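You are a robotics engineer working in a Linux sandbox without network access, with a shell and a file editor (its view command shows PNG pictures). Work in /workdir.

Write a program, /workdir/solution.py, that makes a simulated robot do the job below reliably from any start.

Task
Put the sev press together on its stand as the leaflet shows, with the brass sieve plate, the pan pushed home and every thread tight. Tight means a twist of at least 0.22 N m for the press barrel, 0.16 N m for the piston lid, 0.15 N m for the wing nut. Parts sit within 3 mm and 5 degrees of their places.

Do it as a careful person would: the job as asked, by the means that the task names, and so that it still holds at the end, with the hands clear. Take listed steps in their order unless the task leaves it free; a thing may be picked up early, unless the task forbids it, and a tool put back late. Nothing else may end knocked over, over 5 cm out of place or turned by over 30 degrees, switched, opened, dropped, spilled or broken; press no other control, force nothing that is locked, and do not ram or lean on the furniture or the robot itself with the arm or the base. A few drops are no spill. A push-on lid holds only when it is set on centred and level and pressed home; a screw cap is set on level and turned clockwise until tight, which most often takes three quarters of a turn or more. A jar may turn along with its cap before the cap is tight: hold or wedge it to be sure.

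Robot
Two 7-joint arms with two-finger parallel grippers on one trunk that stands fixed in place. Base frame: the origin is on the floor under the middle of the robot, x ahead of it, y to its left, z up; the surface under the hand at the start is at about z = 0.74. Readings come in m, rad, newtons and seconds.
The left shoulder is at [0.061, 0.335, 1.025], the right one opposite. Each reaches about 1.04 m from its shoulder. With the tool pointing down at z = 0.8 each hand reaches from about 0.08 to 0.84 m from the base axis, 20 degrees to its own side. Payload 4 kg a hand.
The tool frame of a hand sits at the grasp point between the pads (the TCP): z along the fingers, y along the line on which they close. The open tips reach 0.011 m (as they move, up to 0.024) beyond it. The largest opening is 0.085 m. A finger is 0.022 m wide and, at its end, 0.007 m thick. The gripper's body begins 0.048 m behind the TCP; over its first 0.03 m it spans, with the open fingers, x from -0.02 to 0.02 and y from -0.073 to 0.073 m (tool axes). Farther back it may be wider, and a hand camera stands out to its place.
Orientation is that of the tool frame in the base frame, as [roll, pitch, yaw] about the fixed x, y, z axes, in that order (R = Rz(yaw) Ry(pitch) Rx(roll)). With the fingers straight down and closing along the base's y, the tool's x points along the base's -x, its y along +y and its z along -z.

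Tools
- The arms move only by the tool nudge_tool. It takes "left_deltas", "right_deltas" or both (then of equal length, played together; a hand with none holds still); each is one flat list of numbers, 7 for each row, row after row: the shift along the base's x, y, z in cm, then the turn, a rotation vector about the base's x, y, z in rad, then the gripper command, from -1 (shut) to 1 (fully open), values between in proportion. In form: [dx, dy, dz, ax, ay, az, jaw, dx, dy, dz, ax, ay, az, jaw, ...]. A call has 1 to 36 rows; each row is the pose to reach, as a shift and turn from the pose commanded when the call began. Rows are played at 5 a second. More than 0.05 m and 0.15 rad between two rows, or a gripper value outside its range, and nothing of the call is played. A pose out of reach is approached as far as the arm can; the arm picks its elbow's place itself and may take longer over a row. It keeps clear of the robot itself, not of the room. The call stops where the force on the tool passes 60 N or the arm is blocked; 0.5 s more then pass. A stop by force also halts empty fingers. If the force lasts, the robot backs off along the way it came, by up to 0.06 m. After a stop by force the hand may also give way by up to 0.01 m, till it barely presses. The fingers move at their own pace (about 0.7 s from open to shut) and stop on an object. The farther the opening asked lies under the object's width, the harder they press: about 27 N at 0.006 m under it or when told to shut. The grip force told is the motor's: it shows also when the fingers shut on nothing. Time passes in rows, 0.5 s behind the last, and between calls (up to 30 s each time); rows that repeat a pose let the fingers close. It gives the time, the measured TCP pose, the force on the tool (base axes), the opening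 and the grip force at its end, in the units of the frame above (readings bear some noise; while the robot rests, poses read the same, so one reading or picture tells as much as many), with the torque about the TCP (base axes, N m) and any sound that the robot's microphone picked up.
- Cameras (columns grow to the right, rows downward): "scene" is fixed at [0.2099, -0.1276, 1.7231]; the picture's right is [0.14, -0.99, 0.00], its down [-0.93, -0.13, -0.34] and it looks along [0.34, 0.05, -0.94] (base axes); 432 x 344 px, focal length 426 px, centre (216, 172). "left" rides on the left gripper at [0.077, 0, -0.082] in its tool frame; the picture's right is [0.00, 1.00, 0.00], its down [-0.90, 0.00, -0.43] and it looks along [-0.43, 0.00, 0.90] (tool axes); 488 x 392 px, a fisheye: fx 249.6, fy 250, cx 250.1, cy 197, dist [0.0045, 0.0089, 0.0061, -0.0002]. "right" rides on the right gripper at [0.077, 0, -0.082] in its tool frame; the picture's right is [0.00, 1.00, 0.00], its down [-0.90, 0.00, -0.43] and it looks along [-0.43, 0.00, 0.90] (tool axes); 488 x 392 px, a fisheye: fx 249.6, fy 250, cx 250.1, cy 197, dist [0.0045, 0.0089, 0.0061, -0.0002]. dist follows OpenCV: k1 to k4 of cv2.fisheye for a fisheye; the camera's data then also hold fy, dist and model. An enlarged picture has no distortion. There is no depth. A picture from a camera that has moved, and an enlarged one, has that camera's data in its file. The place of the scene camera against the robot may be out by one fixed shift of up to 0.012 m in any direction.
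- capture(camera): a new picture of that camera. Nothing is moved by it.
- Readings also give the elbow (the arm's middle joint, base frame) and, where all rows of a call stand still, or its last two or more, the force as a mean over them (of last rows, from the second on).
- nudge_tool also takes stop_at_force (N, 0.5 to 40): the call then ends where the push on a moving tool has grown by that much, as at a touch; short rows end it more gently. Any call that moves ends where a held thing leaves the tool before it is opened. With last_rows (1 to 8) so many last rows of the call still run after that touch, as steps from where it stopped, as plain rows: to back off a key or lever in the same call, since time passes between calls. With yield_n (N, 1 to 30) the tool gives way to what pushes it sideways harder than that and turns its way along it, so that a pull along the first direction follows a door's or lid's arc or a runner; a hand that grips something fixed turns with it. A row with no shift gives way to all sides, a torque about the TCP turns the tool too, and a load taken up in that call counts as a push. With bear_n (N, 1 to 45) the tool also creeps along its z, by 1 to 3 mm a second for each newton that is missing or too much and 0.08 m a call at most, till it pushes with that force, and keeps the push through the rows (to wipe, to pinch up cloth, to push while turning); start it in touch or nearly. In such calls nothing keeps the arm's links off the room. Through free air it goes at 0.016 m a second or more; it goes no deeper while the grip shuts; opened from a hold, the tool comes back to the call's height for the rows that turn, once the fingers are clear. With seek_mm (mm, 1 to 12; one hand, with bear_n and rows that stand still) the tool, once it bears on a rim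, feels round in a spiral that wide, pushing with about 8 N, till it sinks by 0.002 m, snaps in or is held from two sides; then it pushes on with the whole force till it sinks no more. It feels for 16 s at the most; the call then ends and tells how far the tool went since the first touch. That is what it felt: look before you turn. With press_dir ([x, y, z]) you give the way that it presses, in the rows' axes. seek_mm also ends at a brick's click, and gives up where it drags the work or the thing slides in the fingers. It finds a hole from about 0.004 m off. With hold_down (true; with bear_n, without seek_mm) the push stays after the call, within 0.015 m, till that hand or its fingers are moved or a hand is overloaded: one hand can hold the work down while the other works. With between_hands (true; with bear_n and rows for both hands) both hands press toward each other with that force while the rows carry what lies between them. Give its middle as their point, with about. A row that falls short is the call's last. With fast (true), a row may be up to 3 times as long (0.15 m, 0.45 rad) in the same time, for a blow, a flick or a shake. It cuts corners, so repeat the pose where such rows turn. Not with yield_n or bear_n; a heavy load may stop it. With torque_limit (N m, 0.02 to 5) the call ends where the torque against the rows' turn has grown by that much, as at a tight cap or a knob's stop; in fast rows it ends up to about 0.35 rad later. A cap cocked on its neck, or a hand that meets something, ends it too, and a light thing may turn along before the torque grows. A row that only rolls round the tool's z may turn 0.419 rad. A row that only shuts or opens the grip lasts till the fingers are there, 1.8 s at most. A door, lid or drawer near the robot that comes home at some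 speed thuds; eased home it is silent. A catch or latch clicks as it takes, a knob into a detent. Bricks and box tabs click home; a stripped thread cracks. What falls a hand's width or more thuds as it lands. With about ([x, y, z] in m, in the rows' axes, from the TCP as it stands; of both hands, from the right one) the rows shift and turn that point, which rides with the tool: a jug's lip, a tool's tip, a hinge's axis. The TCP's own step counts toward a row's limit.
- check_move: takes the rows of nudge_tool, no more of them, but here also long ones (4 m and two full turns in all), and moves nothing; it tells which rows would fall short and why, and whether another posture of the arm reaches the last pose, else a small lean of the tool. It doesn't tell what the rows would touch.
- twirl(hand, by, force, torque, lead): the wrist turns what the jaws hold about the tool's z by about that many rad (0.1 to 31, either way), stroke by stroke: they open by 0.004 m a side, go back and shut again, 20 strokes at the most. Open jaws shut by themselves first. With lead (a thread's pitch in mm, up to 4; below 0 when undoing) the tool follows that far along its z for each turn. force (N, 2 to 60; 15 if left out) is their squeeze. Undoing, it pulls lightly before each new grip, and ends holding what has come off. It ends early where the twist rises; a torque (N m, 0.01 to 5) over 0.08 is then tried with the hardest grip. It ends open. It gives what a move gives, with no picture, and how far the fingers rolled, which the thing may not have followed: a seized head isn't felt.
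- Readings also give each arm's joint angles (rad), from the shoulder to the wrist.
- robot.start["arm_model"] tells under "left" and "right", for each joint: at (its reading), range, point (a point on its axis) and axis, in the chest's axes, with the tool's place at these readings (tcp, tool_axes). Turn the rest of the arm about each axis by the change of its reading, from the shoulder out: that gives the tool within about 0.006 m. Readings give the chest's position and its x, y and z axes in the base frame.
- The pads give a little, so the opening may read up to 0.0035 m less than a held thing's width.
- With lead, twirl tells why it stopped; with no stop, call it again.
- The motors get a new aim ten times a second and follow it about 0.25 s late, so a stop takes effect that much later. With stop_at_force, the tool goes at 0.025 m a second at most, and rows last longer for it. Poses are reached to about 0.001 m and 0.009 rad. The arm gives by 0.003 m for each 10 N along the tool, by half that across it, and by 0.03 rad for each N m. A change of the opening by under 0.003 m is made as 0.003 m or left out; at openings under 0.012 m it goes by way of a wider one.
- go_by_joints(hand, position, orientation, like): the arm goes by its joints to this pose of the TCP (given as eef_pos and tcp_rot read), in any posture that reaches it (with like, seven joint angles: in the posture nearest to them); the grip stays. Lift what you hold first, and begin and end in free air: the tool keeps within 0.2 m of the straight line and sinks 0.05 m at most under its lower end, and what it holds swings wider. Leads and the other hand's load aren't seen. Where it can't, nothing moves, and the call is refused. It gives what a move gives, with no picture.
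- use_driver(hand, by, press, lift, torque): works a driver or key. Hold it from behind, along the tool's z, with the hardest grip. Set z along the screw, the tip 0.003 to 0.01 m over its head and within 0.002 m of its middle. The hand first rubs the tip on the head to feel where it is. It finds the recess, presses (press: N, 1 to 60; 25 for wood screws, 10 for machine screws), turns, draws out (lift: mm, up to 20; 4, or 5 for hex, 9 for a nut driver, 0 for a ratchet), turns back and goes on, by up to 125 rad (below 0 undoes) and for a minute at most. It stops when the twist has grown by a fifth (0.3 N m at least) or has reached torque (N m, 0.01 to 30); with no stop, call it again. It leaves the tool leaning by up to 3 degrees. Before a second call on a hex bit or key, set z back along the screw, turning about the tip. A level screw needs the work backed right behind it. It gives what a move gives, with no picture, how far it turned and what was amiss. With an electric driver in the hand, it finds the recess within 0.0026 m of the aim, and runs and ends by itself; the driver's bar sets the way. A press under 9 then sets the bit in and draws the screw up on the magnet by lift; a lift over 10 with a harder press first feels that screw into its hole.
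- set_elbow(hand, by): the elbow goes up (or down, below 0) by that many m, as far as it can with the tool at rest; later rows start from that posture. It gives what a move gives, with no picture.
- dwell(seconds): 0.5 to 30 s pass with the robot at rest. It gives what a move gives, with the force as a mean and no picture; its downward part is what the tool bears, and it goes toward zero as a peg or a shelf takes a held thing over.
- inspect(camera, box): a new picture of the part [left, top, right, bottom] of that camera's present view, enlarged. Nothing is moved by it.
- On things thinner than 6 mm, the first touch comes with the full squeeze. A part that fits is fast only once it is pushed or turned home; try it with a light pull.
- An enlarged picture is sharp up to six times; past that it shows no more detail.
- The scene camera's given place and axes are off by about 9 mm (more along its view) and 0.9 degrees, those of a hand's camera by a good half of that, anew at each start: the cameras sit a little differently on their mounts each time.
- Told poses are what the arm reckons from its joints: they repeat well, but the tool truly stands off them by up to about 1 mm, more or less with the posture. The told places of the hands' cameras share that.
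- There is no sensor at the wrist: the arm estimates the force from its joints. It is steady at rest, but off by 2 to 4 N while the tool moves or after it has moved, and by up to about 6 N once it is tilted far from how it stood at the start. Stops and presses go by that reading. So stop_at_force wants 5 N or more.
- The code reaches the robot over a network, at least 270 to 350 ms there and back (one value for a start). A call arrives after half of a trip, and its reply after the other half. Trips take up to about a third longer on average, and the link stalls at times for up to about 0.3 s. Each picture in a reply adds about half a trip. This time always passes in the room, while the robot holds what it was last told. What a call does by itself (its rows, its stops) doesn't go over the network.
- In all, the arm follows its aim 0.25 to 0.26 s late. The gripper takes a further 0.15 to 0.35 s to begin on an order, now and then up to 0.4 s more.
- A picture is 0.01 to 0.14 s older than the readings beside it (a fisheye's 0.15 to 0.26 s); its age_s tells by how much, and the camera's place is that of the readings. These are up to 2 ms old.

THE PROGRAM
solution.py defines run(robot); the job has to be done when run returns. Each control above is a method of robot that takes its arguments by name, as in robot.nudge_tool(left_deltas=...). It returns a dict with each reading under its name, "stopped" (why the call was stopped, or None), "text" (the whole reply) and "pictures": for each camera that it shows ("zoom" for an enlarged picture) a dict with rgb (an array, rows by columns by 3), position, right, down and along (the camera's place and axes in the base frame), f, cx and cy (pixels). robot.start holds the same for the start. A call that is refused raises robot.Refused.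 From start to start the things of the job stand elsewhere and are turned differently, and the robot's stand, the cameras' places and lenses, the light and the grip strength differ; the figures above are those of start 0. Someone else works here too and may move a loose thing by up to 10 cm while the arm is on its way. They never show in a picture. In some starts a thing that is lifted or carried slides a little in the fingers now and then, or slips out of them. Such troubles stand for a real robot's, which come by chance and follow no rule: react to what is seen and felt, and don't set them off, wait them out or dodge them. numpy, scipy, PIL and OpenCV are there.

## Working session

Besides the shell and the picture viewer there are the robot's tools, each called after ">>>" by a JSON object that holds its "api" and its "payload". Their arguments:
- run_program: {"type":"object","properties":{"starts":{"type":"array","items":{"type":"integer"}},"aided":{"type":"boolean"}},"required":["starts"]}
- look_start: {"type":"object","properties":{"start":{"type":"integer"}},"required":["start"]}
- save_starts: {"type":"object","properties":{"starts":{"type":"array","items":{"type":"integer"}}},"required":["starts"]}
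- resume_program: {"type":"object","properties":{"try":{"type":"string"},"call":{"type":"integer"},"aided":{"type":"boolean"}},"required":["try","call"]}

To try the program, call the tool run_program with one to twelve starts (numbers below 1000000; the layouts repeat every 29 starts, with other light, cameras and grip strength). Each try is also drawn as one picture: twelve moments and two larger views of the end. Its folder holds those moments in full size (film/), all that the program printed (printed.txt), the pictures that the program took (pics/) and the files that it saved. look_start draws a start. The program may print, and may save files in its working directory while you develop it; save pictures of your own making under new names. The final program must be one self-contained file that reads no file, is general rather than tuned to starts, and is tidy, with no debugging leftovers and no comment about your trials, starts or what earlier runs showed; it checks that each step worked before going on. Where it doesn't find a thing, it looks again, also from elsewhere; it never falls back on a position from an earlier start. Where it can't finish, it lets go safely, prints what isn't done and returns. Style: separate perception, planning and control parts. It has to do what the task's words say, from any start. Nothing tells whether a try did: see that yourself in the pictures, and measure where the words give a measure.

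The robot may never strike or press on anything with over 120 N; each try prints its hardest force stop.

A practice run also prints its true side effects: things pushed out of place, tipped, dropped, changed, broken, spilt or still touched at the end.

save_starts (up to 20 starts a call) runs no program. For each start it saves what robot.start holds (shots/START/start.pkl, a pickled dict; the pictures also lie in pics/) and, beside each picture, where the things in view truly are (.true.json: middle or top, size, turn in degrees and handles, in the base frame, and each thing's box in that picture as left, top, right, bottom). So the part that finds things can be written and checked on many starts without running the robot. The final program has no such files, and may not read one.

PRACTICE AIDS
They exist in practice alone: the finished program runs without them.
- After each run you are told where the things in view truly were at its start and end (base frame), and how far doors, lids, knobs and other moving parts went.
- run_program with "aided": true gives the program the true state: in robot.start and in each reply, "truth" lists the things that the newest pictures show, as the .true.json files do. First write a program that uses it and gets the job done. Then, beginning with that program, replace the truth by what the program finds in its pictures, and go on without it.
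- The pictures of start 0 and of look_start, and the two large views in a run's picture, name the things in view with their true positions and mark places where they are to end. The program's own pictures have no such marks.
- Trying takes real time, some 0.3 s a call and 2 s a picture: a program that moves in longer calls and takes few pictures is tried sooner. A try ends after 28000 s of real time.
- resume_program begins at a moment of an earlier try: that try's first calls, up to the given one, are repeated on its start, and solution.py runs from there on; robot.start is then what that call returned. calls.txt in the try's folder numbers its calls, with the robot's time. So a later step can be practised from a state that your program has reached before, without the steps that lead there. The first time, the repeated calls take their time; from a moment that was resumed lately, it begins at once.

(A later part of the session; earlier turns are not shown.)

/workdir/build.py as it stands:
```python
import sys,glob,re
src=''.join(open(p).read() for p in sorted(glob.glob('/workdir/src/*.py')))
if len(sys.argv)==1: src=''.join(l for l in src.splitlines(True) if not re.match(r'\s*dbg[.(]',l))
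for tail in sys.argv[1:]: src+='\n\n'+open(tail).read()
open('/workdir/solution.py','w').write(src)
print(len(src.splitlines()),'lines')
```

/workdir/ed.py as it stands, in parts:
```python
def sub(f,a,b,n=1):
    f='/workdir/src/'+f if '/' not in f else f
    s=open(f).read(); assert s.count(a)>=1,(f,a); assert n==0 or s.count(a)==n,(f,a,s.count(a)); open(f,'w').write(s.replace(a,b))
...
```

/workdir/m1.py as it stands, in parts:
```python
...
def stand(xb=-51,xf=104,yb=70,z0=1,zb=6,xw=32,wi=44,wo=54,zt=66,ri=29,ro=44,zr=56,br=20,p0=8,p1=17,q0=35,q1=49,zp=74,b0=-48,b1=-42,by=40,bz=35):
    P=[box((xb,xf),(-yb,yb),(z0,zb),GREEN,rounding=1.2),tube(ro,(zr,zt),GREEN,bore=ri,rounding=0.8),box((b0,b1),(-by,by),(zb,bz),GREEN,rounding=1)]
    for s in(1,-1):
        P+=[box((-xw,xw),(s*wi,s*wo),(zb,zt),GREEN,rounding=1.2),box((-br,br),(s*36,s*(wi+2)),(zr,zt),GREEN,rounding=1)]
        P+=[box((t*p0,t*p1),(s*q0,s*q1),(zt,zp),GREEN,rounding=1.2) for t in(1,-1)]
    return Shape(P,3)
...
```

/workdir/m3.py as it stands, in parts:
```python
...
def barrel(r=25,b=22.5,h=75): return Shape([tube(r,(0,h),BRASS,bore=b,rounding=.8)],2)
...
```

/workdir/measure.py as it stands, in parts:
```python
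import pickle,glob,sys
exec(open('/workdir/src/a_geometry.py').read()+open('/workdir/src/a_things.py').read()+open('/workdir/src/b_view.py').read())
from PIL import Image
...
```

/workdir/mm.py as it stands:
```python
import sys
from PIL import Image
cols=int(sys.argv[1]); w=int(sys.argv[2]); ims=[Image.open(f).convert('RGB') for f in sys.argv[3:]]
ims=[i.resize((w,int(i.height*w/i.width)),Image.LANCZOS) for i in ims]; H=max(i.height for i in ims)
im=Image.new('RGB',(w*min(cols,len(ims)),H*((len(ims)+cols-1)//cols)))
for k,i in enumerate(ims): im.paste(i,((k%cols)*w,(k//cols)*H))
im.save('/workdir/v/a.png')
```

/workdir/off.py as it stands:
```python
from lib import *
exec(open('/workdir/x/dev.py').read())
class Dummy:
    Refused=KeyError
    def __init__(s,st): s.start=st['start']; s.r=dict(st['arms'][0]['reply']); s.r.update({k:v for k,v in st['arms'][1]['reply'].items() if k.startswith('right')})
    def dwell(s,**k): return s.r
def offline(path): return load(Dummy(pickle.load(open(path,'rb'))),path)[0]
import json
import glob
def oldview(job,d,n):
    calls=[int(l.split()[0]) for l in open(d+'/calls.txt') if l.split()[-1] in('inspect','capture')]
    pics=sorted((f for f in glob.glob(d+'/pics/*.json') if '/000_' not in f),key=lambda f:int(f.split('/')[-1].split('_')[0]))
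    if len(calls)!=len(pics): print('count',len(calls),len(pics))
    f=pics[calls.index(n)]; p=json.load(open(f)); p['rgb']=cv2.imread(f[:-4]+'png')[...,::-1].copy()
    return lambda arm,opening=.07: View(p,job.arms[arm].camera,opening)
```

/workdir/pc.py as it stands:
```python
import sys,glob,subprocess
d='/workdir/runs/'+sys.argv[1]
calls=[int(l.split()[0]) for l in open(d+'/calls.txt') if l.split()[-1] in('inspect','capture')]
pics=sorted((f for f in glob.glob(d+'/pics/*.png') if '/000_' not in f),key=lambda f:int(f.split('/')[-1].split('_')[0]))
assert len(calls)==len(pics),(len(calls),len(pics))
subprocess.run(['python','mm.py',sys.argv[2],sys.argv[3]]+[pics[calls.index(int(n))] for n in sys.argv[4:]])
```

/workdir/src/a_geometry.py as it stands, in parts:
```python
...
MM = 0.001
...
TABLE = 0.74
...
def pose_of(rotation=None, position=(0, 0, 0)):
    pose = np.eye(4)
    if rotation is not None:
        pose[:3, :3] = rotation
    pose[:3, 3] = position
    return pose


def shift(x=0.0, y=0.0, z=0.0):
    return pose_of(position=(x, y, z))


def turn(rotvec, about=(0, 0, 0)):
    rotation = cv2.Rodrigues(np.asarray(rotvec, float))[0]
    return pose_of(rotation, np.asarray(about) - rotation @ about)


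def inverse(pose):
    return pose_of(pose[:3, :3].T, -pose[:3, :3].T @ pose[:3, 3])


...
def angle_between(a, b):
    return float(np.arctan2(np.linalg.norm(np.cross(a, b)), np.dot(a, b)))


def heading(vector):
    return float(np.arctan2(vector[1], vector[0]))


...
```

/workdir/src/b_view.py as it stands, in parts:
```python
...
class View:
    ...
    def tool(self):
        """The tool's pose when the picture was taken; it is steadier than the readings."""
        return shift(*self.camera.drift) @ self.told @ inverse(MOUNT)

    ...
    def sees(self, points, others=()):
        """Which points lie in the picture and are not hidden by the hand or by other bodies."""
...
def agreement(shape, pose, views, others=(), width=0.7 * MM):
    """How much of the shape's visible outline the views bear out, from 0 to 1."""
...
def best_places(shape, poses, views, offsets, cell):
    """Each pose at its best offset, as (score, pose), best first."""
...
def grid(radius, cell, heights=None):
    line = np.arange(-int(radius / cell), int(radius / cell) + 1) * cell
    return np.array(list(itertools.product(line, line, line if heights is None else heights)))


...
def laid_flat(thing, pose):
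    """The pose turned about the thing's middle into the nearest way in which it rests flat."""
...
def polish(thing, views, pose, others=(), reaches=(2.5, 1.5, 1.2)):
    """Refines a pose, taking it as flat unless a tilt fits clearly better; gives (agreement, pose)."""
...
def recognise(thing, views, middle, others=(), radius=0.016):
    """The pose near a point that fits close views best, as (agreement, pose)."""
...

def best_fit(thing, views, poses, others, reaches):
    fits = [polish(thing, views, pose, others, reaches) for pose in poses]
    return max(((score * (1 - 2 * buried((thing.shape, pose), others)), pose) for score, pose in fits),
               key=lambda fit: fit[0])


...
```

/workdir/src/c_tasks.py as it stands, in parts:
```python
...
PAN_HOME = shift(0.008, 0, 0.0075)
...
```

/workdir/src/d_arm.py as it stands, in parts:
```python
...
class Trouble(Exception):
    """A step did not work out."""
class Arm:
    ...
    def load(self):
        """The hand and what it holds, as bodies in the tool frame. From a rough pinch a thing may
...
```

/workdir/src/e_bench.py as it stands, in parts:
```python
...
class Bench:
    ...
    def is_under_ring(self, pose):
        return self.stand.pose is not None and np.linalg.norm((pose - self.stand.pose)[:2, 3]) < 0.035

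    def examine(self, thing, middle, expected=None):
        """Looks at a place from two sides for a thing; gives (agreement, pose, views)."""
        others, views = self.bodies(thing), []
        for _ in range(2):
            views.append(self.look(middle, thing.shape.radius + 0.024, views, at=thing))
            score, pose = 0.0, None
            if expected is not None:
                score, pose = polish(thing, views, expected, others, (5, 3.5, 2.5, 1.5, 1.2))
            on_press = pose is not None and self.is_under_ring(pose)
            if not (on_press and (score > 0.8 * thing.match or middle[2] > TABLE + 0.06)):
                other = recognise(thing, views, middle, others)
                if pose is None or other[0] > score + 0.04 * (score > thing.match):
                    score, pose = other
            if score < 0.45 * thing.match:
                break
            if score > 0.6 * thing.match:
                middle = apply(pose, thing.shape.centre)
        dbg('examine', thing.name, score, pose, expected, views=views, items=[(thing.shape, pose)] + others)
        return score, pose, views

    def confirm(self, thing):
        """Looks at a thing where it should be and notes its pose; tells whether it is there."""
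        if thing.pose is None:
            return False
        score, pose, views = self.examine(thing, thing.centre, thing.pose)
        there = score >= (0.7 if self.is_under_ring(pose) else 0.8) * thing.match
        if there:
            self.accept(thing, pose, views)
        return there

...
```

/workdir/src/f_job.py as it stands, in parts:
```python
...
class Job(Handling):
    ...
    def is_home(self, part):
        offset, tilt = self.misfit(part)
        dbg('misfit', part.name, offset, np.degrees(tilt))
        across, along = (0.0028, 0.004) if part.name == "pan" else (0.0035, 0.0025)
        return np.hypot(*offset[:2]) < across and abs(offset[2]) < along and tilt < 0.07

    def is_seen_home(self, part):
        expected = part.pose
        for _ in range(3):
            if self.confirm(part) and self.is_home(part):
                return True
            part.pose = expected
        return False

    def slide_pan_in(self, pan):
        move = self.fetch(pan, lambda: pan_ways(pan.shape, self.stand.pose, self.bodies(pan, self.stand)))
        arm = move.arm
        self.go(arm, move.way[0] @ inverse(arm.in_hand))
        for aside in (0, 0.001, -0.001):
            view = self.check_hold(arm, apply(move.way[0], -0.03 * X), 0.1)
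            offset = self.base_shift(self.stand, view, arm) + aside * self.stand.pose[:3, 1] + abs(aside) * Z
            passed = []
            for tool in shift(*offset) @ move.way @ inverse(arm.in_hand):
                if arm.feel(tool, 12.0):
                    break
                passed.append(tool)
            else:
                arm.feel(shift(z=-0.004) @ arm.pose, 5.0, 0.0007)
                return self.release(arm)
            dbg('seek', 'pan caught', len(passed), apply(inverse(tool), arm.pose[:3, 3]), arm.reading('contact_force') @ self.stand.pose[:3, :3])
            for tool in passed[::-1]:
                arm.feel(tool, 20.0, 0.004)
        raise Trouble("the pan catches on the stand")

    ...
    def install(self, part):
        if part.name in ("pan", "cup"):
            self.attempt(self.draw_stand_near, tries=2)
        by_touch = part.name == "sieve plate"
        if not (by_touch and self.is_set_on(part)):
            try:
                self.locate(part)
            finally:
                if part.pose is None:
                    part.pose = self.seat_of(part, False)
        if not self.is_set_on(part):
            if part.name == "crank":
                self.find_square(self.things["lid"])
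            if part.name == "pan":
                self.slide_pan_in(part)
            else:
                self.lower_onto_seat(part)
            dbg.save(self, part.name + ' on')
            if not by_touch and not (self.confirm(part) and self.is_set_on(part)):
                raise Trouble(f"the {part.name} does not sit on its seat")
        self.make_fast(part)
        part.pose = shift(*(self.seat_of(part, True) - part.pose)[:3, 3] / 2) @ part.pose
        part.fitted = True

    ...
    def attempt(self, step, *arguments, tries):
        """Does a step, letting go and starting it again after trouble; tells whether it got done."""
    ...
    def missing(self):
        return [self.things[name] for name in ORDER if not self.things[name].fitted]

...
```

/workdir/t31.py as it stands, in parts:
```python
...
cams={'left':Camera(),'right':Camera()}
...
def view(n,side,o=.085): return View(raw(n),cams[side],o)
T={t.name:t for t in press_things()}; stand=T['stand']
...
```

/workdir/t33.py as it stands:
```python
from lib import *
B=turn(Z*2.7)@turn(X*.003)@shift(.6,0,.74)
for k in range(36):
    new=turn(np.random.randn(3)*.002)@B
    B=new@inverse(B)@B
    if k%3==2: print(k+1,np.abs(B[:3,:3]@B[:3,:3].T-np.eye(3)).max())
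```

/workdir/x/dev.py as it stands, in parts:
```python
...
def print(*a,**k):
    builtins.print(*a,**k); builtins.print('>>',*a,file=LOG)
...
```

View /workdir/v/a.png

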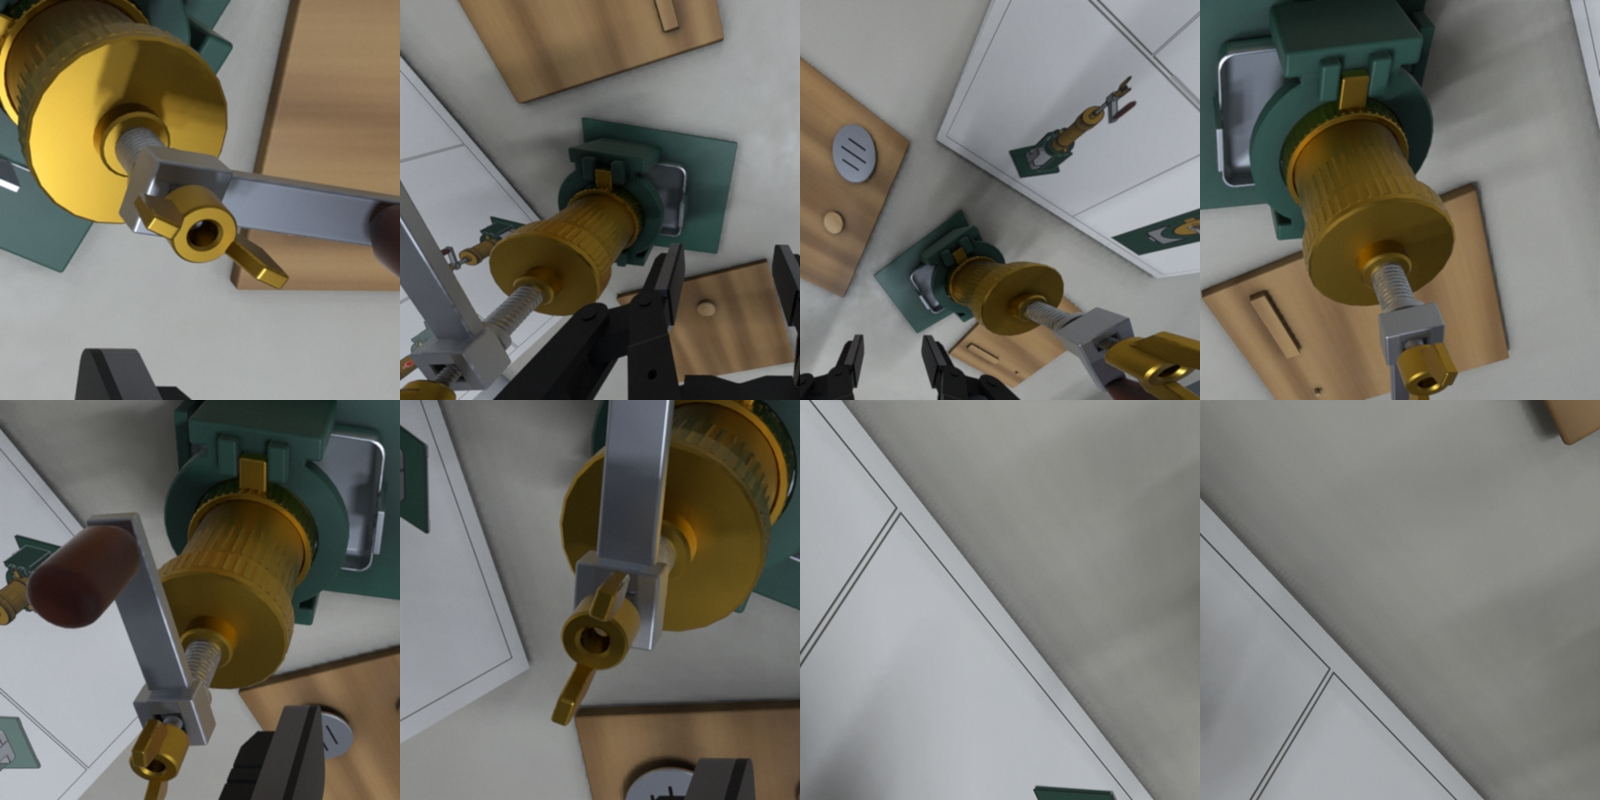

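```bash
cd /workdir && python pc.py 084_start129 4 400 423 425 431 436 438 445 459 633; cat > t34.py <<'E'
from t31 import *
C=pickle.load(open('cal129.pkl','rb'))
for s in('left','right'): cams[s].offset=C[s]
nut=T['wing nut']
V=[view(n,'left',.05) for n in (604,606)]
s,p=recognise(stand,V,np.array([.612,.04,.775]))
cup=p@shift(z=.0563)@turn(Z*np.pi/2); barrel=cup@shift(z=.0105); lid=barrel@shift(z=.0573)
others=[(stand.shape,p),(T['cup'].shape,cup),(T['barrel'].shape,barrel),(T['lid'].shape,lid)]
seat=shift(*(lid@shift(z=.075))[:3,3]); ims=[]
for n in (436,438,445,459):
    v=view(n,'left',.05); R=[]
    for a in np.arange(0,180,15):
        sc,q=polish(nut,[v],seat@turn(Z*np.radians(a))@shift(z=.012*(n==438)),others,(5,3.5,2.5,1.5,1.2)); R.append((sc,q))
    builtins.print(n,[(round(sc/nut.match,2),int(np.degrees(heading(q[:,0])))) for sc,q in R])
    sc,q=max(R,key=lambda r:r[0]); builtins.print('  ',((q-seat)[:3,3]*1e3).round(1),np.degrees(angle_between(q[:3,2],Z)).round(1), 'tool yaw',np.degrees(heading(v.tool[:,1])), v.tool[:3,3])
E
python t34.py
```

```text
436 [(0.06, 0), (0.06, 14), (0.06, 29), (0.06, 45), (0.06, 59), (0.06, 75), (0.06, 90), (0.06, 105), (0.06, 119), (0.06, 135), (0.06, 150), (0.06, 165)]
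   [0. 0. 0.] 0.0 tool yaw -115.07510418229194 [0.5735 0.0599 0.9895]
438 [(0.43, -3), (0.52, 35), (1.35, 65), (1.35, 65), (1.35, 65), (1.35, 65), (1.35, 65), (1.36, 65), (0.41, 121), (0.42, 137), (0.46, 159), (0.43, 176)]
   [-0.7 -1.7 10. ] 0.0 tool yaw -115.49749642669147 [0.6363 0.0268 0.9765]
445 [(0.5, -1), (0.53, 13), (0.76, 55), (1.0, 65), (1.0, 65), (1.0, 65), (0.54, 80), (0.45, 90), (0.41, 104), (0.39, 127), (0.39, 141), (0.49, 178)]
   [-1.  -2.5 -4.3] 0.0 tool yaw -89.87751213613379 [0.6479 0.1012 1.0449]
459 [(0.4, 15), (0.47, 23), (0.47, 26), (0.93, 64), (0.93, 64), (0.93, 64), (0.92, 64), (0.52, 77), (0.44, 94), (0.35, 137), (0.34, 144), (0.39, -170)]
   [ 1.2  0.2 -3.8] 0.0 tool yaw -179.9982192381728 [0.5625 0.0158 1.0462]
```

View /workdir/v/a.png

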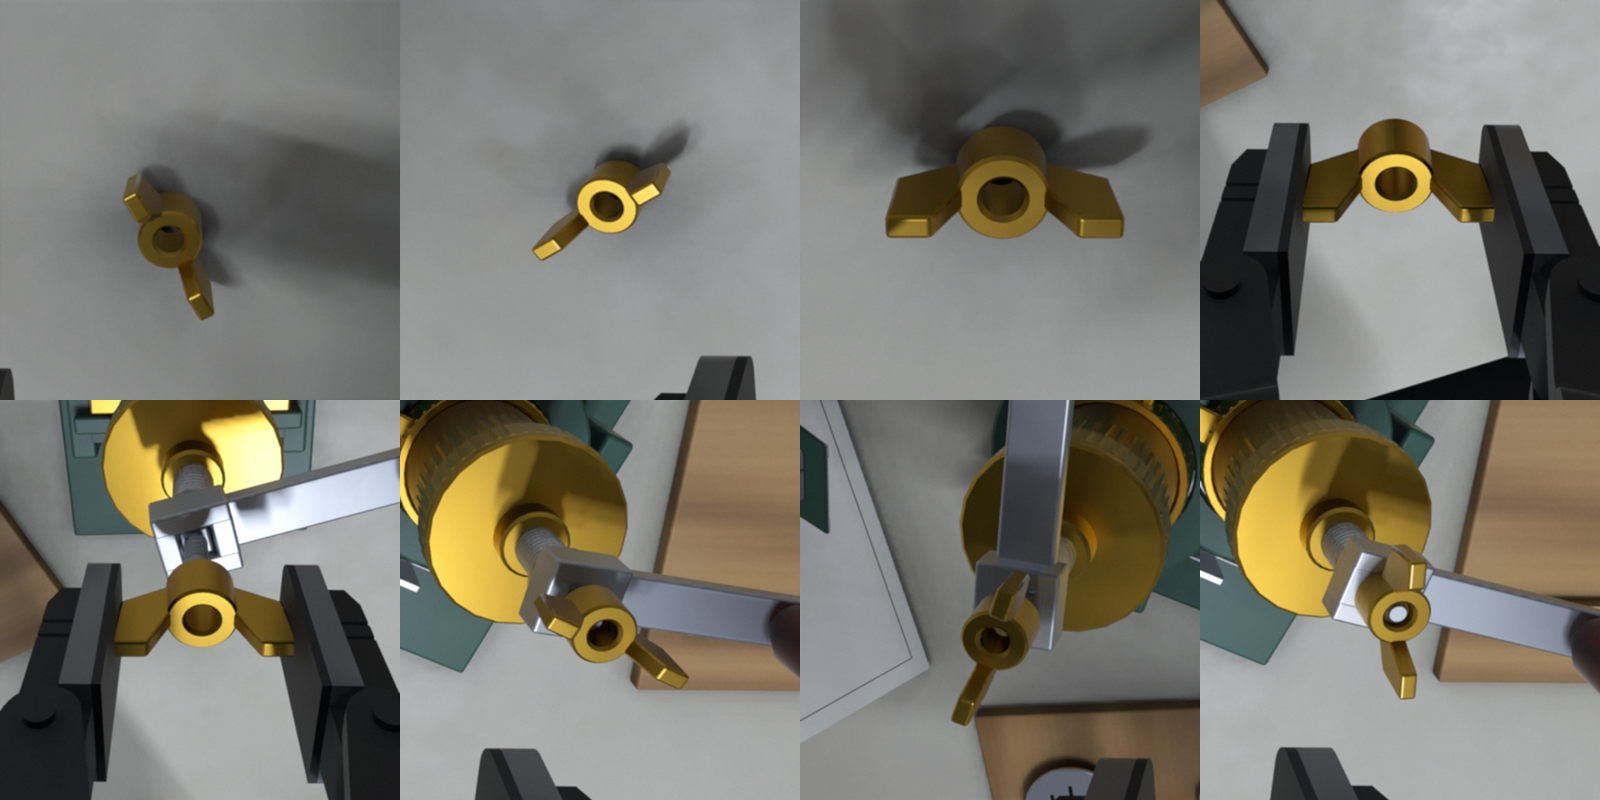

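```bash
cd /workdir && cat > e1.py <<'E'
from ed import *
sub('src/a_geometry.py','''    return pose_of(pose[:3, :3].T, -pose[:3, :3].T @ pose[:3, 3])
''','''    return np.linalg.inv(pose)
''')
sub('src/b_view.py','''def best_fit(thing, views''','''def refit(thing, views, pose, others):
    """The best fit of a part on top of the press, which may sit off a pose or turned from it."""
    angles = np.arange(0, 2 * np.pi / thing.folds, 0.2) if thing.folds else [0]
    poses = [laid_flat(thing, pose) @ turn(Z * angle) for angle in angles]
    places = best_places(thing.shape, poses, views, grid(0.0081, 0.002), 0.002)[:4]
    return best_fit(thing, views, [pose for _, pose in places], others, (4, 2.5, 1.5, 1.2))


def best_fit(thing, views''')
sub('src/e_bench.py','def examine(self, thing, middle, expected=None):','def examine(self, thing, middle, expected=None, slant=0.5):')
sub('src/e_bench.py','thing.shape.radius + 0.024, views, at=thing))','thing.shape.radius + 0.024, views, slant=slant, at=thing))')
sub('src/e_bench.py','''            if not (on_press and (score > 0.8 * thing.match or middle[2] > TABLE + 0.06)):
                other = recognise(thing, views, middle, others)
                if pose is None or other[0] > score + 0.04 * (score > thing.match):
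                    score, pose = other
''','''            if on_press and middle[2] > TABLE + 0.06:
                other = refit(thing, views, expected, others) if score < 0.8 * thing.match else (0.0, None)
                if other[0] > 0.85 * thing.match:
                    score, pose = other
            elif not on_press or score < 0.7 * thing.match:
                other = recognise(thing, views, middle, others)
                if pose is None or other[0] > score + 0.04 * (score > thing.match):
                    score, pose = other
''')
sub('src/e_bench.py','def confirm(self, thing):','def confirm(self, thing, slant=0.5):')
sub('src/e_bench.py','self.examine(thing, thing.centre, thing.pose)','self.examine(thing, thing.centre, thing.pose, slant)')
sub('src/f_job.py','''        for _ in range(3):
            if self.confirm(part) and self.is_home(part):''','''        for slant in (0.5, 0.75, 0.3):
            if self.confirm(part, slant) and self.is_home(part):''')
sub('src/f_job.py','''    def slide_pan_in(self, pan):
''','''    def slide_pan_in(self, pan):
        if self.things["cup"].fitted and self.is_under_ring(pan.pose):
            raise Trouble("the pan lies askew under the press")
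''')
sub('src/f_job.py','''        if part.name in ("pan", "cup"):
            self.attempt(self.draw''','''        if not self.things["cup"].fitted:
            self.attempt(self.draw''')
sub('src/f_job.py','''        for _ in range(2):
            for part in self.missing():
                if not self.attempt(self.install, part, tries=24):''','''        for tries in (24, 5):
            for part in self.missing():
                if not self.attempt(self.install, part, tries=tries):''')
E
python e1.py; cat > t35.py <<'E'
from t31 import *
C=pickle.load(open('cal129.pkl','rb'))
for s in('left','right'): cams[s].offset=C[s]
nut,pan,crank=T['wing nut'],T['pan'],T['crank']
V=[view(n,'left',.05) for n in (604,606)]
s,p=recognise(stand,V,np.array([.612,.04,.775]))
cup=p@shift(z=.0563)@turn(Z*np.pi/2); barrel=cup@shift(z=.0105); lid=barrel@shift(z=.0573)
others=[(stand.shape,p),(T['cup'].shape,cup),(T['barrel'].shape,barrel),(T['lid'].shape,lid)]
seat=shift(*(lid@shift(z=.075))[:3,3])
def show(tag,th,fit,ref):
    sc,q=fit; e=inverse(ref)@q; builtins.print(tag,round(sc/th.match,2),(e[:3,3]*1e3).round(1),np.degrees(angle_between(e[:3,2],Z)).round(1),np.degrees(heading(e[:,0])).round(1))
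home=p@PAN_HOME
V=[view(n,'left',.05) for n in (614,616)]
for dx in (0,3,6,10,20,-6,-10): show(f'pan {dx}',pan,polish(pan,V,home@shift(dx*MM),others,(5,3.5,2.5,1.5,1.2)),home)
V=[view(n,'left',.05) for n in (626,629)]
t=time.time(); f=refit(crank,V,lid@shift(z=.058),others); show('crank',crank,f,lid); builtins.print(time.time()-t)
others.append((crank.shape,f[1]))
for ns in ((445,),(459,),(445,459),(631,633)):
    V=[view(n,'left',.05) for n in ns]
    for off in ((0,0,0),(3,-3,5),(0,3,-8)):
        t=time.time(); show(f'nut {ns} {off}',nut,refit(nut,V,shift(*np.array(off)*MM)@seat,others),seat)
builtins.print(time.time()-t)
builtins.print([n for n in calls if 300<n<425])
E
python t35.py; python t33.py | tail -1
```

```text
pan 0 0.79 [-0.4  1.1  1. ] 0.2 0.1
pan 3 0.79 [-0.4  1.1  1. ] 0.2 0.1
pan 6 0.79 [-0.4  1.1  1. ] 0.2 0.1
pan 10 0.76 [-0.1  0.6  0.9] 0.3 1.1
pan 20 0.38 [19.3  1.1  1. ] 0.3 0.3
pan -6 0.79 [-0.5  1.1  0.9] 0.2 0.2
pan -10 0.79 [-8.1  0.3  0.7] 0.3 1.7
crank 1.14 [ 1.6  0.9 57.4] 0.3 9.5
0.7002575397491455
nut (445,) (0, 0, 0) 0.99 [-1.2 -2.6 -4.7] 0.0 65.1
nut (445,) (3, -3, 5) 0.99 [-1.  -2.5 -4.4] 0.0 65.0
nut (445,) (0, 3, -8) 0.99 [-1.4 -2.8 -5.1] 0.0 65.1
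nut (459,) (0, 0, 0) 0.92 [ 1.5  0.6 -4.7] 0.0 64.8
nut (459,) (3, -3, 5) 0.94 [ 1.2  0.2 -3.8] 0.0 64.8
nut (459,) (0, 3, -8) 0.93 [ 1.8  1.  -5.3] 0.0 64.8
nut (445, 459) (0, 0, 0) 0.93 [ 0.4 -1.1 -1.5] 0.0 64.8
nut (445, 459) (3, -3, 5) 0.93 [ 0.4 -1.1 -1.5] 0.0 64.8
nut (445, 459) (0, 3, -8) 0.93 [ 0.4 -1.1 -1.5] 0.0 64.8
nut (631, 633) (0, 0, 0) 0.94 [ 0.3 -2.  -6.1] 0.0 5.9
nut (631, 633) (3, -3, 5) 0.94 [ 0.3 -2.  -6.1] 0.0 5.9
nut (631, 633) (0, 3, -8) 0.94 [ 0.3 -2.  -6.1] 0.0 5.9
0.4723782539367676
[307, 309, 312, 315, 317, 319, 321, 328, 330, 338, 343, 345, 350, 352, 357, 359, 366, 369, 371, 374, 376, 378, 384, 386, 396, 398, 400, 402, 406, 408, 418, 423]
36 1.3322676295501878e-15
```

```bash
cd /workdir && cat >> t35.py <<'E'
builtins.print('absent')
for ns in ((374,),(376,),(378,),(384,),(386,),(374,376),(384,386)):
  for side in ('left','right'):
    V=[view(n,side,.05) for n in ns]
    if V[0].sees(seat[None,:3,3])[0]:
        builtins.print(side,'crank',round(agreement(crank.shape,f[1],V,others[:-1])/crank.match,2),end=' ')
        show(f'nut {ns}',nut,refit(nut,V,seat,others),seat)
E
python t35.py | sed -n '/absent/,$p'; python build.py && python lint.py
```

```text
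absent
2568 lines
```

```bash
cd /workdir && sed -i 's/for ns in ((374,),(376,),(378,),(384,),(386,),(374,376),(384,386)):/for ns in [(n,) for n in calls if 325<n<410]:/' t35.py && python t35.py | sed -n '/absent/,$p'
```

```text
absent
left crank 0.15 nut (357,) 0.19 [-7.4  7.8 -5.3] 0.0 94.8
right crank 0.17 nut (357,) 0.21 [-9.4 10.6 -4.5] 0.0 85.9
left crank 0.09 nut (359,) 0.28 [-2.2  2.2 16.9] 0.0 47.6
right crank 0.27 nut (359,) 0.27 [ 0.8  1.6 11.6] 0.0 29.5
left crank 0.51 nut (366,) 0.35 [  8.8   7.8 -16.8] 0.0 71.8
right crank 0.29 nut (366,) 0.36 [ 7.1  9.2 -9.6] 0.0 73.5
left crank 0.45 nut (369,) 0.24 [-3.  -3.2 -7.9] 0.0 59.9
right crank 0.25 nut (369,) 0.19 [-6.2  5.3 -1.9] 0.0 129.0
```

```bash
cd /workdir && cp solution.py final_085.py && rm -rf bak_085 && cp -r src bak_085 && grep -c dbg solution.py
```

```text
0
```

>>> {"api": "run_program", "payload": {"starts": [129,132,133,134,135,136,137,138]}}

```text
start 129: the program ran to its end; ended at 1803 s after 592 calls; force stops 0; side effects: none; picture: runs/085_start129/film.png
truly, at the start (base frame, m): press stand middle [0.625, 0.042, 0.777], turned -113.0 degrees; catch pan middle [0.679, 0.331, 0.771], turned -151.0 degrees; lugged cup middle [0.555, 0.331, 0.762], turned -34.0 degrees; brass sieve plate middle [0.605, 0.215, 0.759], turned -87.0 degrees; crank middle [0.572, -0.298, 0.759], turned -3.0 degrees; press barrel middle [0.651, -0.13, 0.787], turned -90.0 degrees; piston lid middle [0.674, -0.218, 0.779], turned -177.0 degrees; wing nut middle [0.473, -0.139, 0.747], turned 151.0 degrees; cup and plate board middle [0.612, 0.276, 0.749], turned -87.0 degrees; steel slot plate middle [0.68, 0.219, 0.759], turned -87.0 degrees; barrel board middle [0.606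, -0.18, 0.748], turned -90.0 degrees
truly, at the end (base frame, m): press stand middle [0.612, 0.04, 0.777], turned -113.0 degrees; catch pan middle [0.628, 0.032, 0.769], turned -113.0 degrees; lugged cup middle [0.638, 0.03, 0.808], turned -114.0 degrees; crank middle [0.661, 0.049, 0.941], turned 39.0 degrees; press barrel middle [0.638, 0.03, 0.844], turned -88.0 degrees; piston lid middle [0.638, 0.029, 0.904], turned 39.0 degrees; wing nut middle [0.638, 0.029, 0.944], turned 7.0 degrees; cup and plate board middle [0.612, 0.276, 0.749], turned -87.0 degrees; barrel board middle [0.606, -0.18, 0.748], turned -90.0 degrees; steel slot plate middle [0.68, 0.219, 0.759], turned -87.0 degrees
Putting the wing nut aside.
The press is assembled.

start 132: the program ran to its end; ended at 1842 s after 628 calls; force stops 0; side effects: none; picture: runs/085_start132/film.png
truly, at the start (base frame, m): press stand middle [0.639, 0.008, 0.777], turned -92.0 degrees; catch pan middle [0.709, 0.275, 0.771], turned -90.0 degrees; lugged cup middle [0.598, 0.26, 0.762], turned -90.0 degrees; brass sieve plate middle [0.656, 0.16, 0.759], turned -90.0 degrees; crank middle [0.518, -0.282, 0.765], turned -27.0 degrees; press barrel middle [0.782, -0.073, 0.765], turned -129.0 degrees; piston lid middle [0.729, -0.285, 0.779], turned 165.0 degrees; wing nut middle [0.611, -0.283, 0.757], turned -73.0 degrees; cup and plate board middle [0.666, 0.22, 0.749], turned -90.0 degrees; steel slot plate middle [0.731, 0.16, 0.759], turned -90.0 degrees; barrel board middle [0.647, -0.234, 0.748], turned -94.0 degrees
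truly, at the end (base frame, m): press stand middle [0.619, 0.01, 0.777], turned -93.0 degrees; catch pan middle [0.637, 0.009, 0.769], turned -93.0 degrees; lugged cup middle [0.647, 0.01, 0.808], turned -93.0 degrees; crank middle [0.655, -0.019, 0.941], turned -73.0 degrees; press barrel middle [0.647, 0.01, 0.844], turned 114.0 degrees; piston lid middle [0.647, 0.01, 0.904], turned -72.0 degrees; wing nut middle [0.647, 0.01, 0.944], turned 17.0 degrees; barrel board middle [0.647, -0.234, 0.748], turned -94.0 degrees; cup and plate board middle [0.666, 0.22, 0.749], turned -90.0 degrees
The press is assembled.

start 133: the program ran to its end; ended at 1738 s after 591 calls; force stops 0; side effects: none; picture: runs/085_start133/film.png
truly, at the start (base frame, m): press stand middle [0.703, 0.045, 0.777], turned 100.0 degrees; catch pan middle [0.797, 0.322, 0.771], turned -88.0 degrees; lugged cup middle [0.661, 0.305, 0.762], turned -11.0 degrees; brass sieve plate middle [0.748, 0.205, 0.759], turned -88.0 degrees; crank middle [0.676, -0.298, 0.759], turned 158.0 degrees; press barrel middle [0.847, -0.158, 0.775], turned -101.0 degrees; piston lid middle [0.782, -0.28, 0.769], turned 93.0 degrees; wing nut middle [0.708, -0.205, 0.757], turned 171.0 degrees; cup and plate board middle [0.756, 0.265, 0.749], turned -88.0 degrees; steel slot plate middle [0.823, 0.208, 0.759], turned -88.0 degrees; barrel board middle [0.756, -0.18, 0.748], turned -90.0 degrees
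truly, at the end (base frame, m): press stand middle [0.679, 0.046, 0.777], turned 99.0 degrees; catch pan middle [0.661, 0.044, 0.769], turned 99.0 degrees; lugged cup middle [0.651, 0.042, 0.808], turned -82.0 degrees; crank middle [0.64, 0.07, 0.941], turned 112.0 degrees; press barrel middle [0.651, 0.042, 0.844], turned -51.0 degrees; piston lid middle [0.651, 0.042, 0.904], turned -67.0 degrees; wing nut middle [0.651, 0.042, 0.944], turned 174.0 degrees
The press is assembled.

start 134: the program ran to its end; ended at 4875 s after 1915 calls; force stops 0; side effects: none; picture: runs/085_start134/film.png
truly, at the start (base frame, m): press stand middle [0.65, -0.065, 0.777], turned -22.0 degrees; catch pan middle [0.661, 0.228, 0.771], turned -90.0 degrees; lugged cup middle [0.533, 0.2, 0.762], turned 18.0 degrees; brass sieve plate middle [0.607, 0.113, 0.759], turned -90.0 degrees; crank middle [0.5, -0.237, 0.768], turned -17.0 degrees; press barrel middle [0.65, -0.303, 0.775], turned -170.0 degrees; piston lid middle [0.671, -0.375, 0.779], turned 23.0 degrees; wing nut middle [0.58, -0.424, 0.747], turned 144.0 degrees; barrel board middle [0.606, -0.28, 0.748], turned -90.0 degrees; cup and plate board middle [0.617, 0.173, 0.749], turned -90.0 degrees; steel slot plate middle [0.682, 0.113, 0.759], turned -90.0 degrees
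truly, at the end (base frame, m): press stand middle [0.633, -0.068, 0.777], turned -22.0 degrees; catch pan middle [0.639, -0.052, 0.769], turned -22.0 degrees; lugged cup middle [0.644, -0.043, 0.808], turned -21.0 degrees; crank middle [0.46, -0.189, 0.748], turned -171.0 degrees; press barrel middle [0.644, -0.043, 0.844], turned -133.0 degrees; piston lid middle [0.644, -0.043, 0.904], turned -50.0 degrees; wing nut middle [0.58, -0.424, 0.747], turned 144.0 degrees; barrel board middle [0.606, -0.28, 0.748], turned -90.0 degrees; cup and plate board middle [0.617, 0.173, 0.749], turned -90.0 degrees
Looking for the lid.
Trouble: the left arm was stopped: stopped in row 6 (left hand): the held thing left the tool; the commanded pose is now the measured one.
Looking for the crank.
Trouble: the crank was not found.
Looking for the crank.
Trouble: the crank was not found.
Looking for the crank.
Trouble: the crank was not found.
Looking for the crank.
Trouble: the crank was not found.
Looking for the crank.
Trouble: the crank was not found.
Looking for the crank.
Trouble: the crank was not found.
Looking for the crank.
Trouble: the crank was not found.
Looking for the crank.
Trouble: the crank was not found.
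Looking for the crank.
Trouble: the crank was not found.
Looking for the crank.
Trouble: the crank was not found.
Looking for the crank.
Trouble: the crank was not found.
Looking for the crank.
Trouble: the crank was not found.
Looking for the crank.
Trouble: the crank was not found.
Looking for the crank.
Trouble: the crank was not found.
Looking for the crank.
Trouble: the crank was not found.
Looking for the crank.
Trouble: the crank was not found.
Looking for the crank.
Trouble: the crank was not found.
Looking for the crank.
Trouble: the crank was not found.
Looking for the crank.
Trouble: the crank was not found.
Looking for the crank.
Trouble: the crank was not found.
Looking for the crank.
Trouble: the crank was not found.
Looking for the crank.
Trouble: the crank was not found.
Looking for the crank.
Trouble: the crank was not found.
Not done: crank, wing nut.

start 135: the program ran to its end; ended at 1669 s after 589 calls; force stops 0; side effects: none; picture: runs/085_start135/film.png
truly, at the start (base frame, m): press stand middle [0.69, -0.108, 0.777], turned 8.0 degrees; catch pan middle [0.735, 0.183, 0.771], turned -102.0 degrees; lugged cup middle [0.572, 0.109, 0.762], turned 59.0 degrees; brass sieve plate middle [0.659, 0.082, 0.759], turned -102.0 degrees; crank middle [0.543, -0.436, 0.759], turned -60.0 degrees; press barrel middle [0.769, -0.299, 0.773], turned -23.0 degrees; piston lid middle [0.757, -0.412, 0.769], turned -172.0 degrees; wing nut middle [0.631, -0.435, 0.749], turned 156.0 degrees; barrel board middle [0.656, -0.33, 0.748], turned -90.0 degrees; cup and plate board middle [0.682, 0.138, 0.749], turned -102.0 degrees; steel slot plate middle [0.733, 0.066, 0.759], turned -102.0 degrees
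truly, at the end (base frame, m): press stand middle [0.677, -0.113, 0.777], turned 6.0 degrees; catch pan middle [0.676, -0.095, 0.769], turned 6.0 degrees; lugged cup middle [0.673, -0.085, 0.808], turned 6.0 degrees; crank middle [0.643, -0.086, 0.941], turned -179.0 degrees; press barrel middle [0.673, -0.085, 0.844], turned -120.0 degrees; piston lid middle [0.673, -0.085, 0.904], turned -88.0 degrees; wing nut middle [0.673, -0.085, 0.944], turned 138.0 degrees; barrel board middle [0.656, -0.33, 0.748], turned -90.0 degrees
Putting the wing nut aside.
The press is assembled.

start 136: the program ran to its end; ended at 2019 s after 699 calls; force stops 0; side effects: none; picture: runs/085_start136/film.png
truly, at the start (base frame, m): press stand middle [0.62, 0.087, 0.777], turned -21.0 degrees; catch pan middle [0.757, 0.374, 0.771], turned -91.0 degrees; lugged cup middle [0.63, 0.355, 0.762], turned 18.0 degrees; brass sieve plate middle [0.701, 0.26, 0.759], turned -91.0 degrees; crank middle [0.6, -0.208, 0.756], turned 169.0 degrees; press barrel middle [0.795, -0.098, 0.775], turned -46.0 degrees; piston lid middle [0.752, -0.218, 0.779], turned 169.0 degrees; wing nut middle [0.634, -0.243, 0.747], turned -29.0 degrees; barrel board middle [0.706, -0.13, 0.748], turned -90.0 degrees
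truly, at the end (base frame, m): press stand middle [0.62, 0.087, 0.777], turned -21.0 degrees; catch pan middle [0.626, 0.104, 0.769], turned -21.0 degrees; lugged cup middle [0.63, 0.113, 0.808], turned -21.0 degrees; crank middle [0.612, 0.137, 0.941], turned 127.0 degrees; press barrel middle [0.63, 0.113, 0.844], turned 72.0 degrees; piston lid middle [0.63, 0.113, 0.904], turned -52.0 degrees; wing nut middle [0.63, 0.113, 0.944], turned 7.0 degrees; cup and plate board middle [0.712, 0.32, 0.749], turned -91.0 degrees
Putting the wing nut aside.
Trouble: the fingers did not get hold of the wing nut.
Putting the wing nut aside.
The press is assembled.

start 137: the program ran to its end; ended at 2046 s after 698 calls; force stops 0; side effects: none; picture: runs/085_start137/film.png
truly, at the start (base frame, m): press stand middle [0.712, -0.082, 0.777], turned 1.0 degrees; catch pan middle [0.759, 0.225, 0.771], turned -90.0 degrees; lugged cup middle [0.605, 0.073, 0.76], turned 123.0 degrees; brass sieve plate middle [0.706, 0.11, 0.759], turned -90.0 degrees; crank middle [0.718, -0.352, 0.769], turned -84.0 degrees; press barrel middle [0.724, -0.212, 0.775], turned -121.0 degrees; piston lid middle [0.796, -0.304, 0.779], turned -94.0 degrees; wing nut middle [0.637, -0.421, 0.747], turned -103.0 degrees; cup and plate board middle [0.716, 0.17, 0.749], turned -90.0 degrees; steel slot plate middle [0.781, 0.11, 0.759], turned -90.0 degrees; barrel board middle [0.706, -0.28, 0.748], turned -90.0 degrees
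truly, at the end (base frame, m): press stand middle [0.669, -0.089, 0.777], turned -1.0 degrees; catch pan middle [0.671, -0.071, 0.769], turned -1.0 degrees; lugged cup middle [0.67, -0.062, 0.808], turned -2.0 degrees; crank middle [0.647, -0.042, 0.941], turned 139.0 degrees; press barrel middle [0.67, -0.062, 0.844], turned 68.0 degrees; piston lid middle [0.67, -0.062, 0.904], turned -130.0 degrees; wing nut middle [0.67, -0.062, 0.944], turned 173.0 degrees; barrel board middle [0.706, -0.28, 0.748], turned -90.0 degrees
Putting the barrel aside.
Trouble: the cup does not go onto its seat.
Trouble: the fingers did not get hold of the sieve plate.
The press is assembled.

start 138: the program ran to its end; ended at 1678 s after 600 calls; force stops 0; side effects: none; picture: runs/085_start138/film.png
truly, at the start (base frame, m): press stand middle [0.643, 0.044, 0.777], turned -95.0 degrees; catch pan middle [0.634, 0.321, 0.771], turned 56.0 degrees; lugged cup middle [0.525, 0.246, 0.762], turned 92.0 degrees; brass sieve plate middle [0.607, 0.196, 0.759], turned -86.0 degrees; crank middle [0.511, -0.201, 0.769], turned 59.0 degrees; press barrel middle [0.699, -0.107, 0.775], turned -132.0 degrees; piston lid middle [0.688, -0.255, 0.779], turned -68.0 degrees; wing nut middle [0.498, -0.314, 0.747], turned -54.0 degrees; barrel board middle [0.606, -0.18, 0.748], turned -90.0 degrees; cup and plate board middle [0.613, 0.256, 0.749], turned -86.0 degrees; steel slot plate middle [0.682, 0.201, 0.759], turned -86.0 degrees
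truly, at the end (base frame, m): press stand middle [0.63, 0.046, 0.777], turned -94.0 degrees; catch pan middle [0.648, 0.045, 0.769], turned -94.0 degrees; lugged cup middle [0.658, 0.044, 0.808], turned 85.0 degrees; crank middle [0.669, 0.073, 0.941], turned 68.0 degrees; press barrel middle [0.658, 0.044, 0.844], turned -96.0 degrees; piston lid middle [0.658, 0.044, 0.904], turned 69.0 degrees; wing nut middle [0.658, 0.044, 0.944], turned 60.0 degrees; cup and plate board middle [0.613, 0.256, 0.749], turned -86.0 degrees; barrel board middle [0.606, -0.18, 0.748], turned -90.0 degrees; steel slot plate middle [0.682, 0.201, 0.759], turned -86.0 degrees
The press is assembled.
```

```bash
cd /workdir; cmp solution.py final_085.py; awk '$4=="capture"{printf "%s ",$1}' runs/085_start134/calls.txt | cut -c1-400; echo; sed -n 330,420p runs/085_start134/calls.txt | awk '{printf "%s:%s:%s ",$1,$2,substr($4,1,4)}'
```

```text
4 6 9 11 110 160 186 213 234 274 276 279 281 290 313 338 386 414 416 419 421 441 443 446 448 483 485 489 491 507 509 512 514 545 547 550 552 568 570 573 575 608 610 613 615 630 632 635 637 657 659 662 664 685 687 690 692 735 737 740 742 758 760 764 766 807 809 813 815 833 835 838 840 872 874 877 879 898 900 903 905 923 925 928 930 952 954 957 959 1005 1007 1010 1012 1032 1034 1037 1039 1075 1077 1

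330:936.9:nudg 331:937.2:insp 332:940.8:nudg 333:941.2:insp 334:950.0:nudg 335:951.4:nudg 336:956.0:nudg 337:957.8:nudg 338:958.1:capt 339:959.5:nudg 340:959.9:insp 341:965.5:nudg 342:968.4:nudg 343:970.4:nudg 344:973.1:nudg 345:973.4:insp 346:975.0:nudg 347:975.4:insp 348:976.5:nudg 349:983.1:nudg 350:984.6:nudg 351:986.6:nudg 352:989.2:nudg 353:989.6:insp 354:992.3:nudg 355:992.6:insp 356:994.5:nudg 357:997.0:nudg 358:1001.1:nudg 359:1023.9:twir 360:1024.9:nudg 361:1057.9:twir 362:1058.9:nudg 363:1101.8:twir 364:1102.8:nudg 365:1115.7:twir 366:1117.7:nudg 367:1120.2:nudg 368:1120.5:insp 369:1123.2:nudg 370:1123.5:insp 371:1126.6:nudg 372:1126.9:insp 373:1130.3:nudg 374:1130.6:insp 375:1136.7:nudg 376:1137.0:insp 377:1139.5:nudg 378:1139.8:insp 379:1144.2:nudg 380:1147.0:nudg 381:1147.3:insp 382:1152.1:nudg 383:1153.9:nudg 384:1159.9:nudg 385:1163.3:nudg 386:1163.7:capt 387:1165.1:nudg 388:1165.4:insp 389:1171.0:nudg 390:1173.8:nudg 391:1175.8:nudg 392:1178.0:nudg 393:1180.0:nudg 394:1182.4:nudg 395:1183.8:set_ 396:1184.0:insp 397:1188.8:nudg 398:1191.2:nudg 399:1191.5:insp 400:1195.0:nudg 401:1195.3:insp 402:1199.8:nudg 403:1204.0:nudg 404:1205.8:nudg 405:1206.1:insp 406:1209.0:nudg 407:1210.5:set_ 408:1210.8:insp 409:1216.8:nudg 410:1219.0:nudg 411:1219.3:insp 412:1226.5:nudg 413:1228.1:set_ 414:1228.4:capt 415:1231.2:nudg 416:1231.5:capt 417:1235.5:nudg 418:1239.3:nudg 419:1239.6:capt 420:1243.3:nudg 
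```

View /workdir/runs/085_start134/film.png

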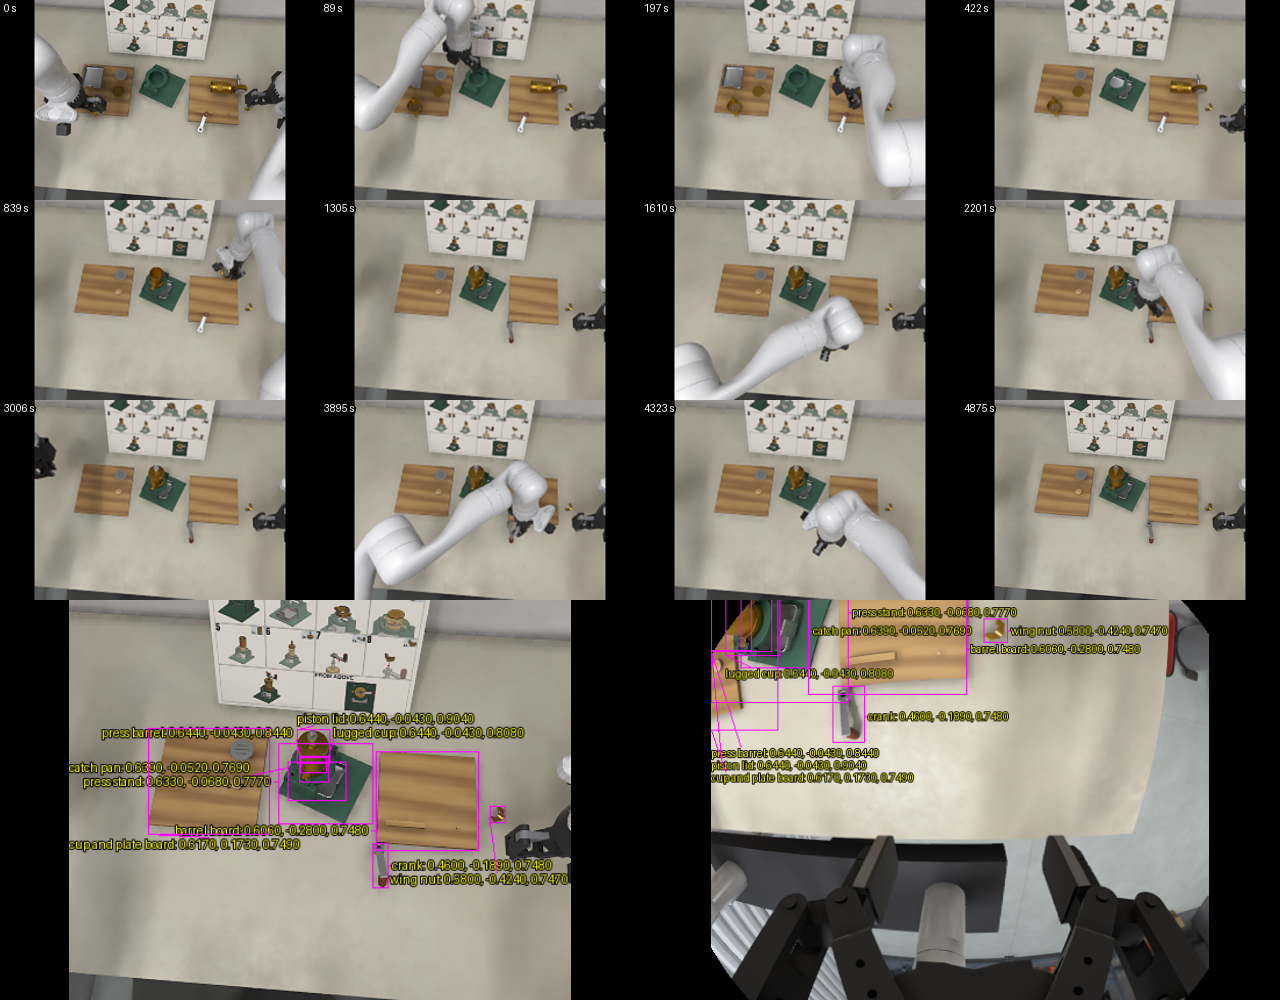

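```bash
cd /workdir && awk '$1>420 && $1<560 && ($4=="inspect"||$4=="capture"){printf "%s:%s ",$1,substr($4,1,1)}' runs/085_start134/calls.txt; python pc.py 085_start134 4 400 388 396 411 414 416 419 421 $(awk '$1>421 && $1<441 && $4=="inspect"{printf "%s ",$1}' runs/085_start134/calls.txt | cut -d' ' -f1-9)
```

```text
421:c 423:i 425:i 427:i 429:i 431:i 433:i 435:i 437:i 439:i 441:c 443:c 446:c 448:c 450:i 453:i 455:i 457:i 459:i 461:i 463:i 466:i 469:i 472:i 474:i 478:i 480:i 483:c 485:c 489:c 491:c 493:i 495:i 497:i 500:i 502:i 504:i 507:c 509:c 512:c 514:c 516:i 519:i 521:i 523:i 525:i 527:i 529:i 531:i 534:i 536:i 538:i 541:i 543:i 545:c 547:c 550:c 552:c 554:i 557:i 559:i 
```

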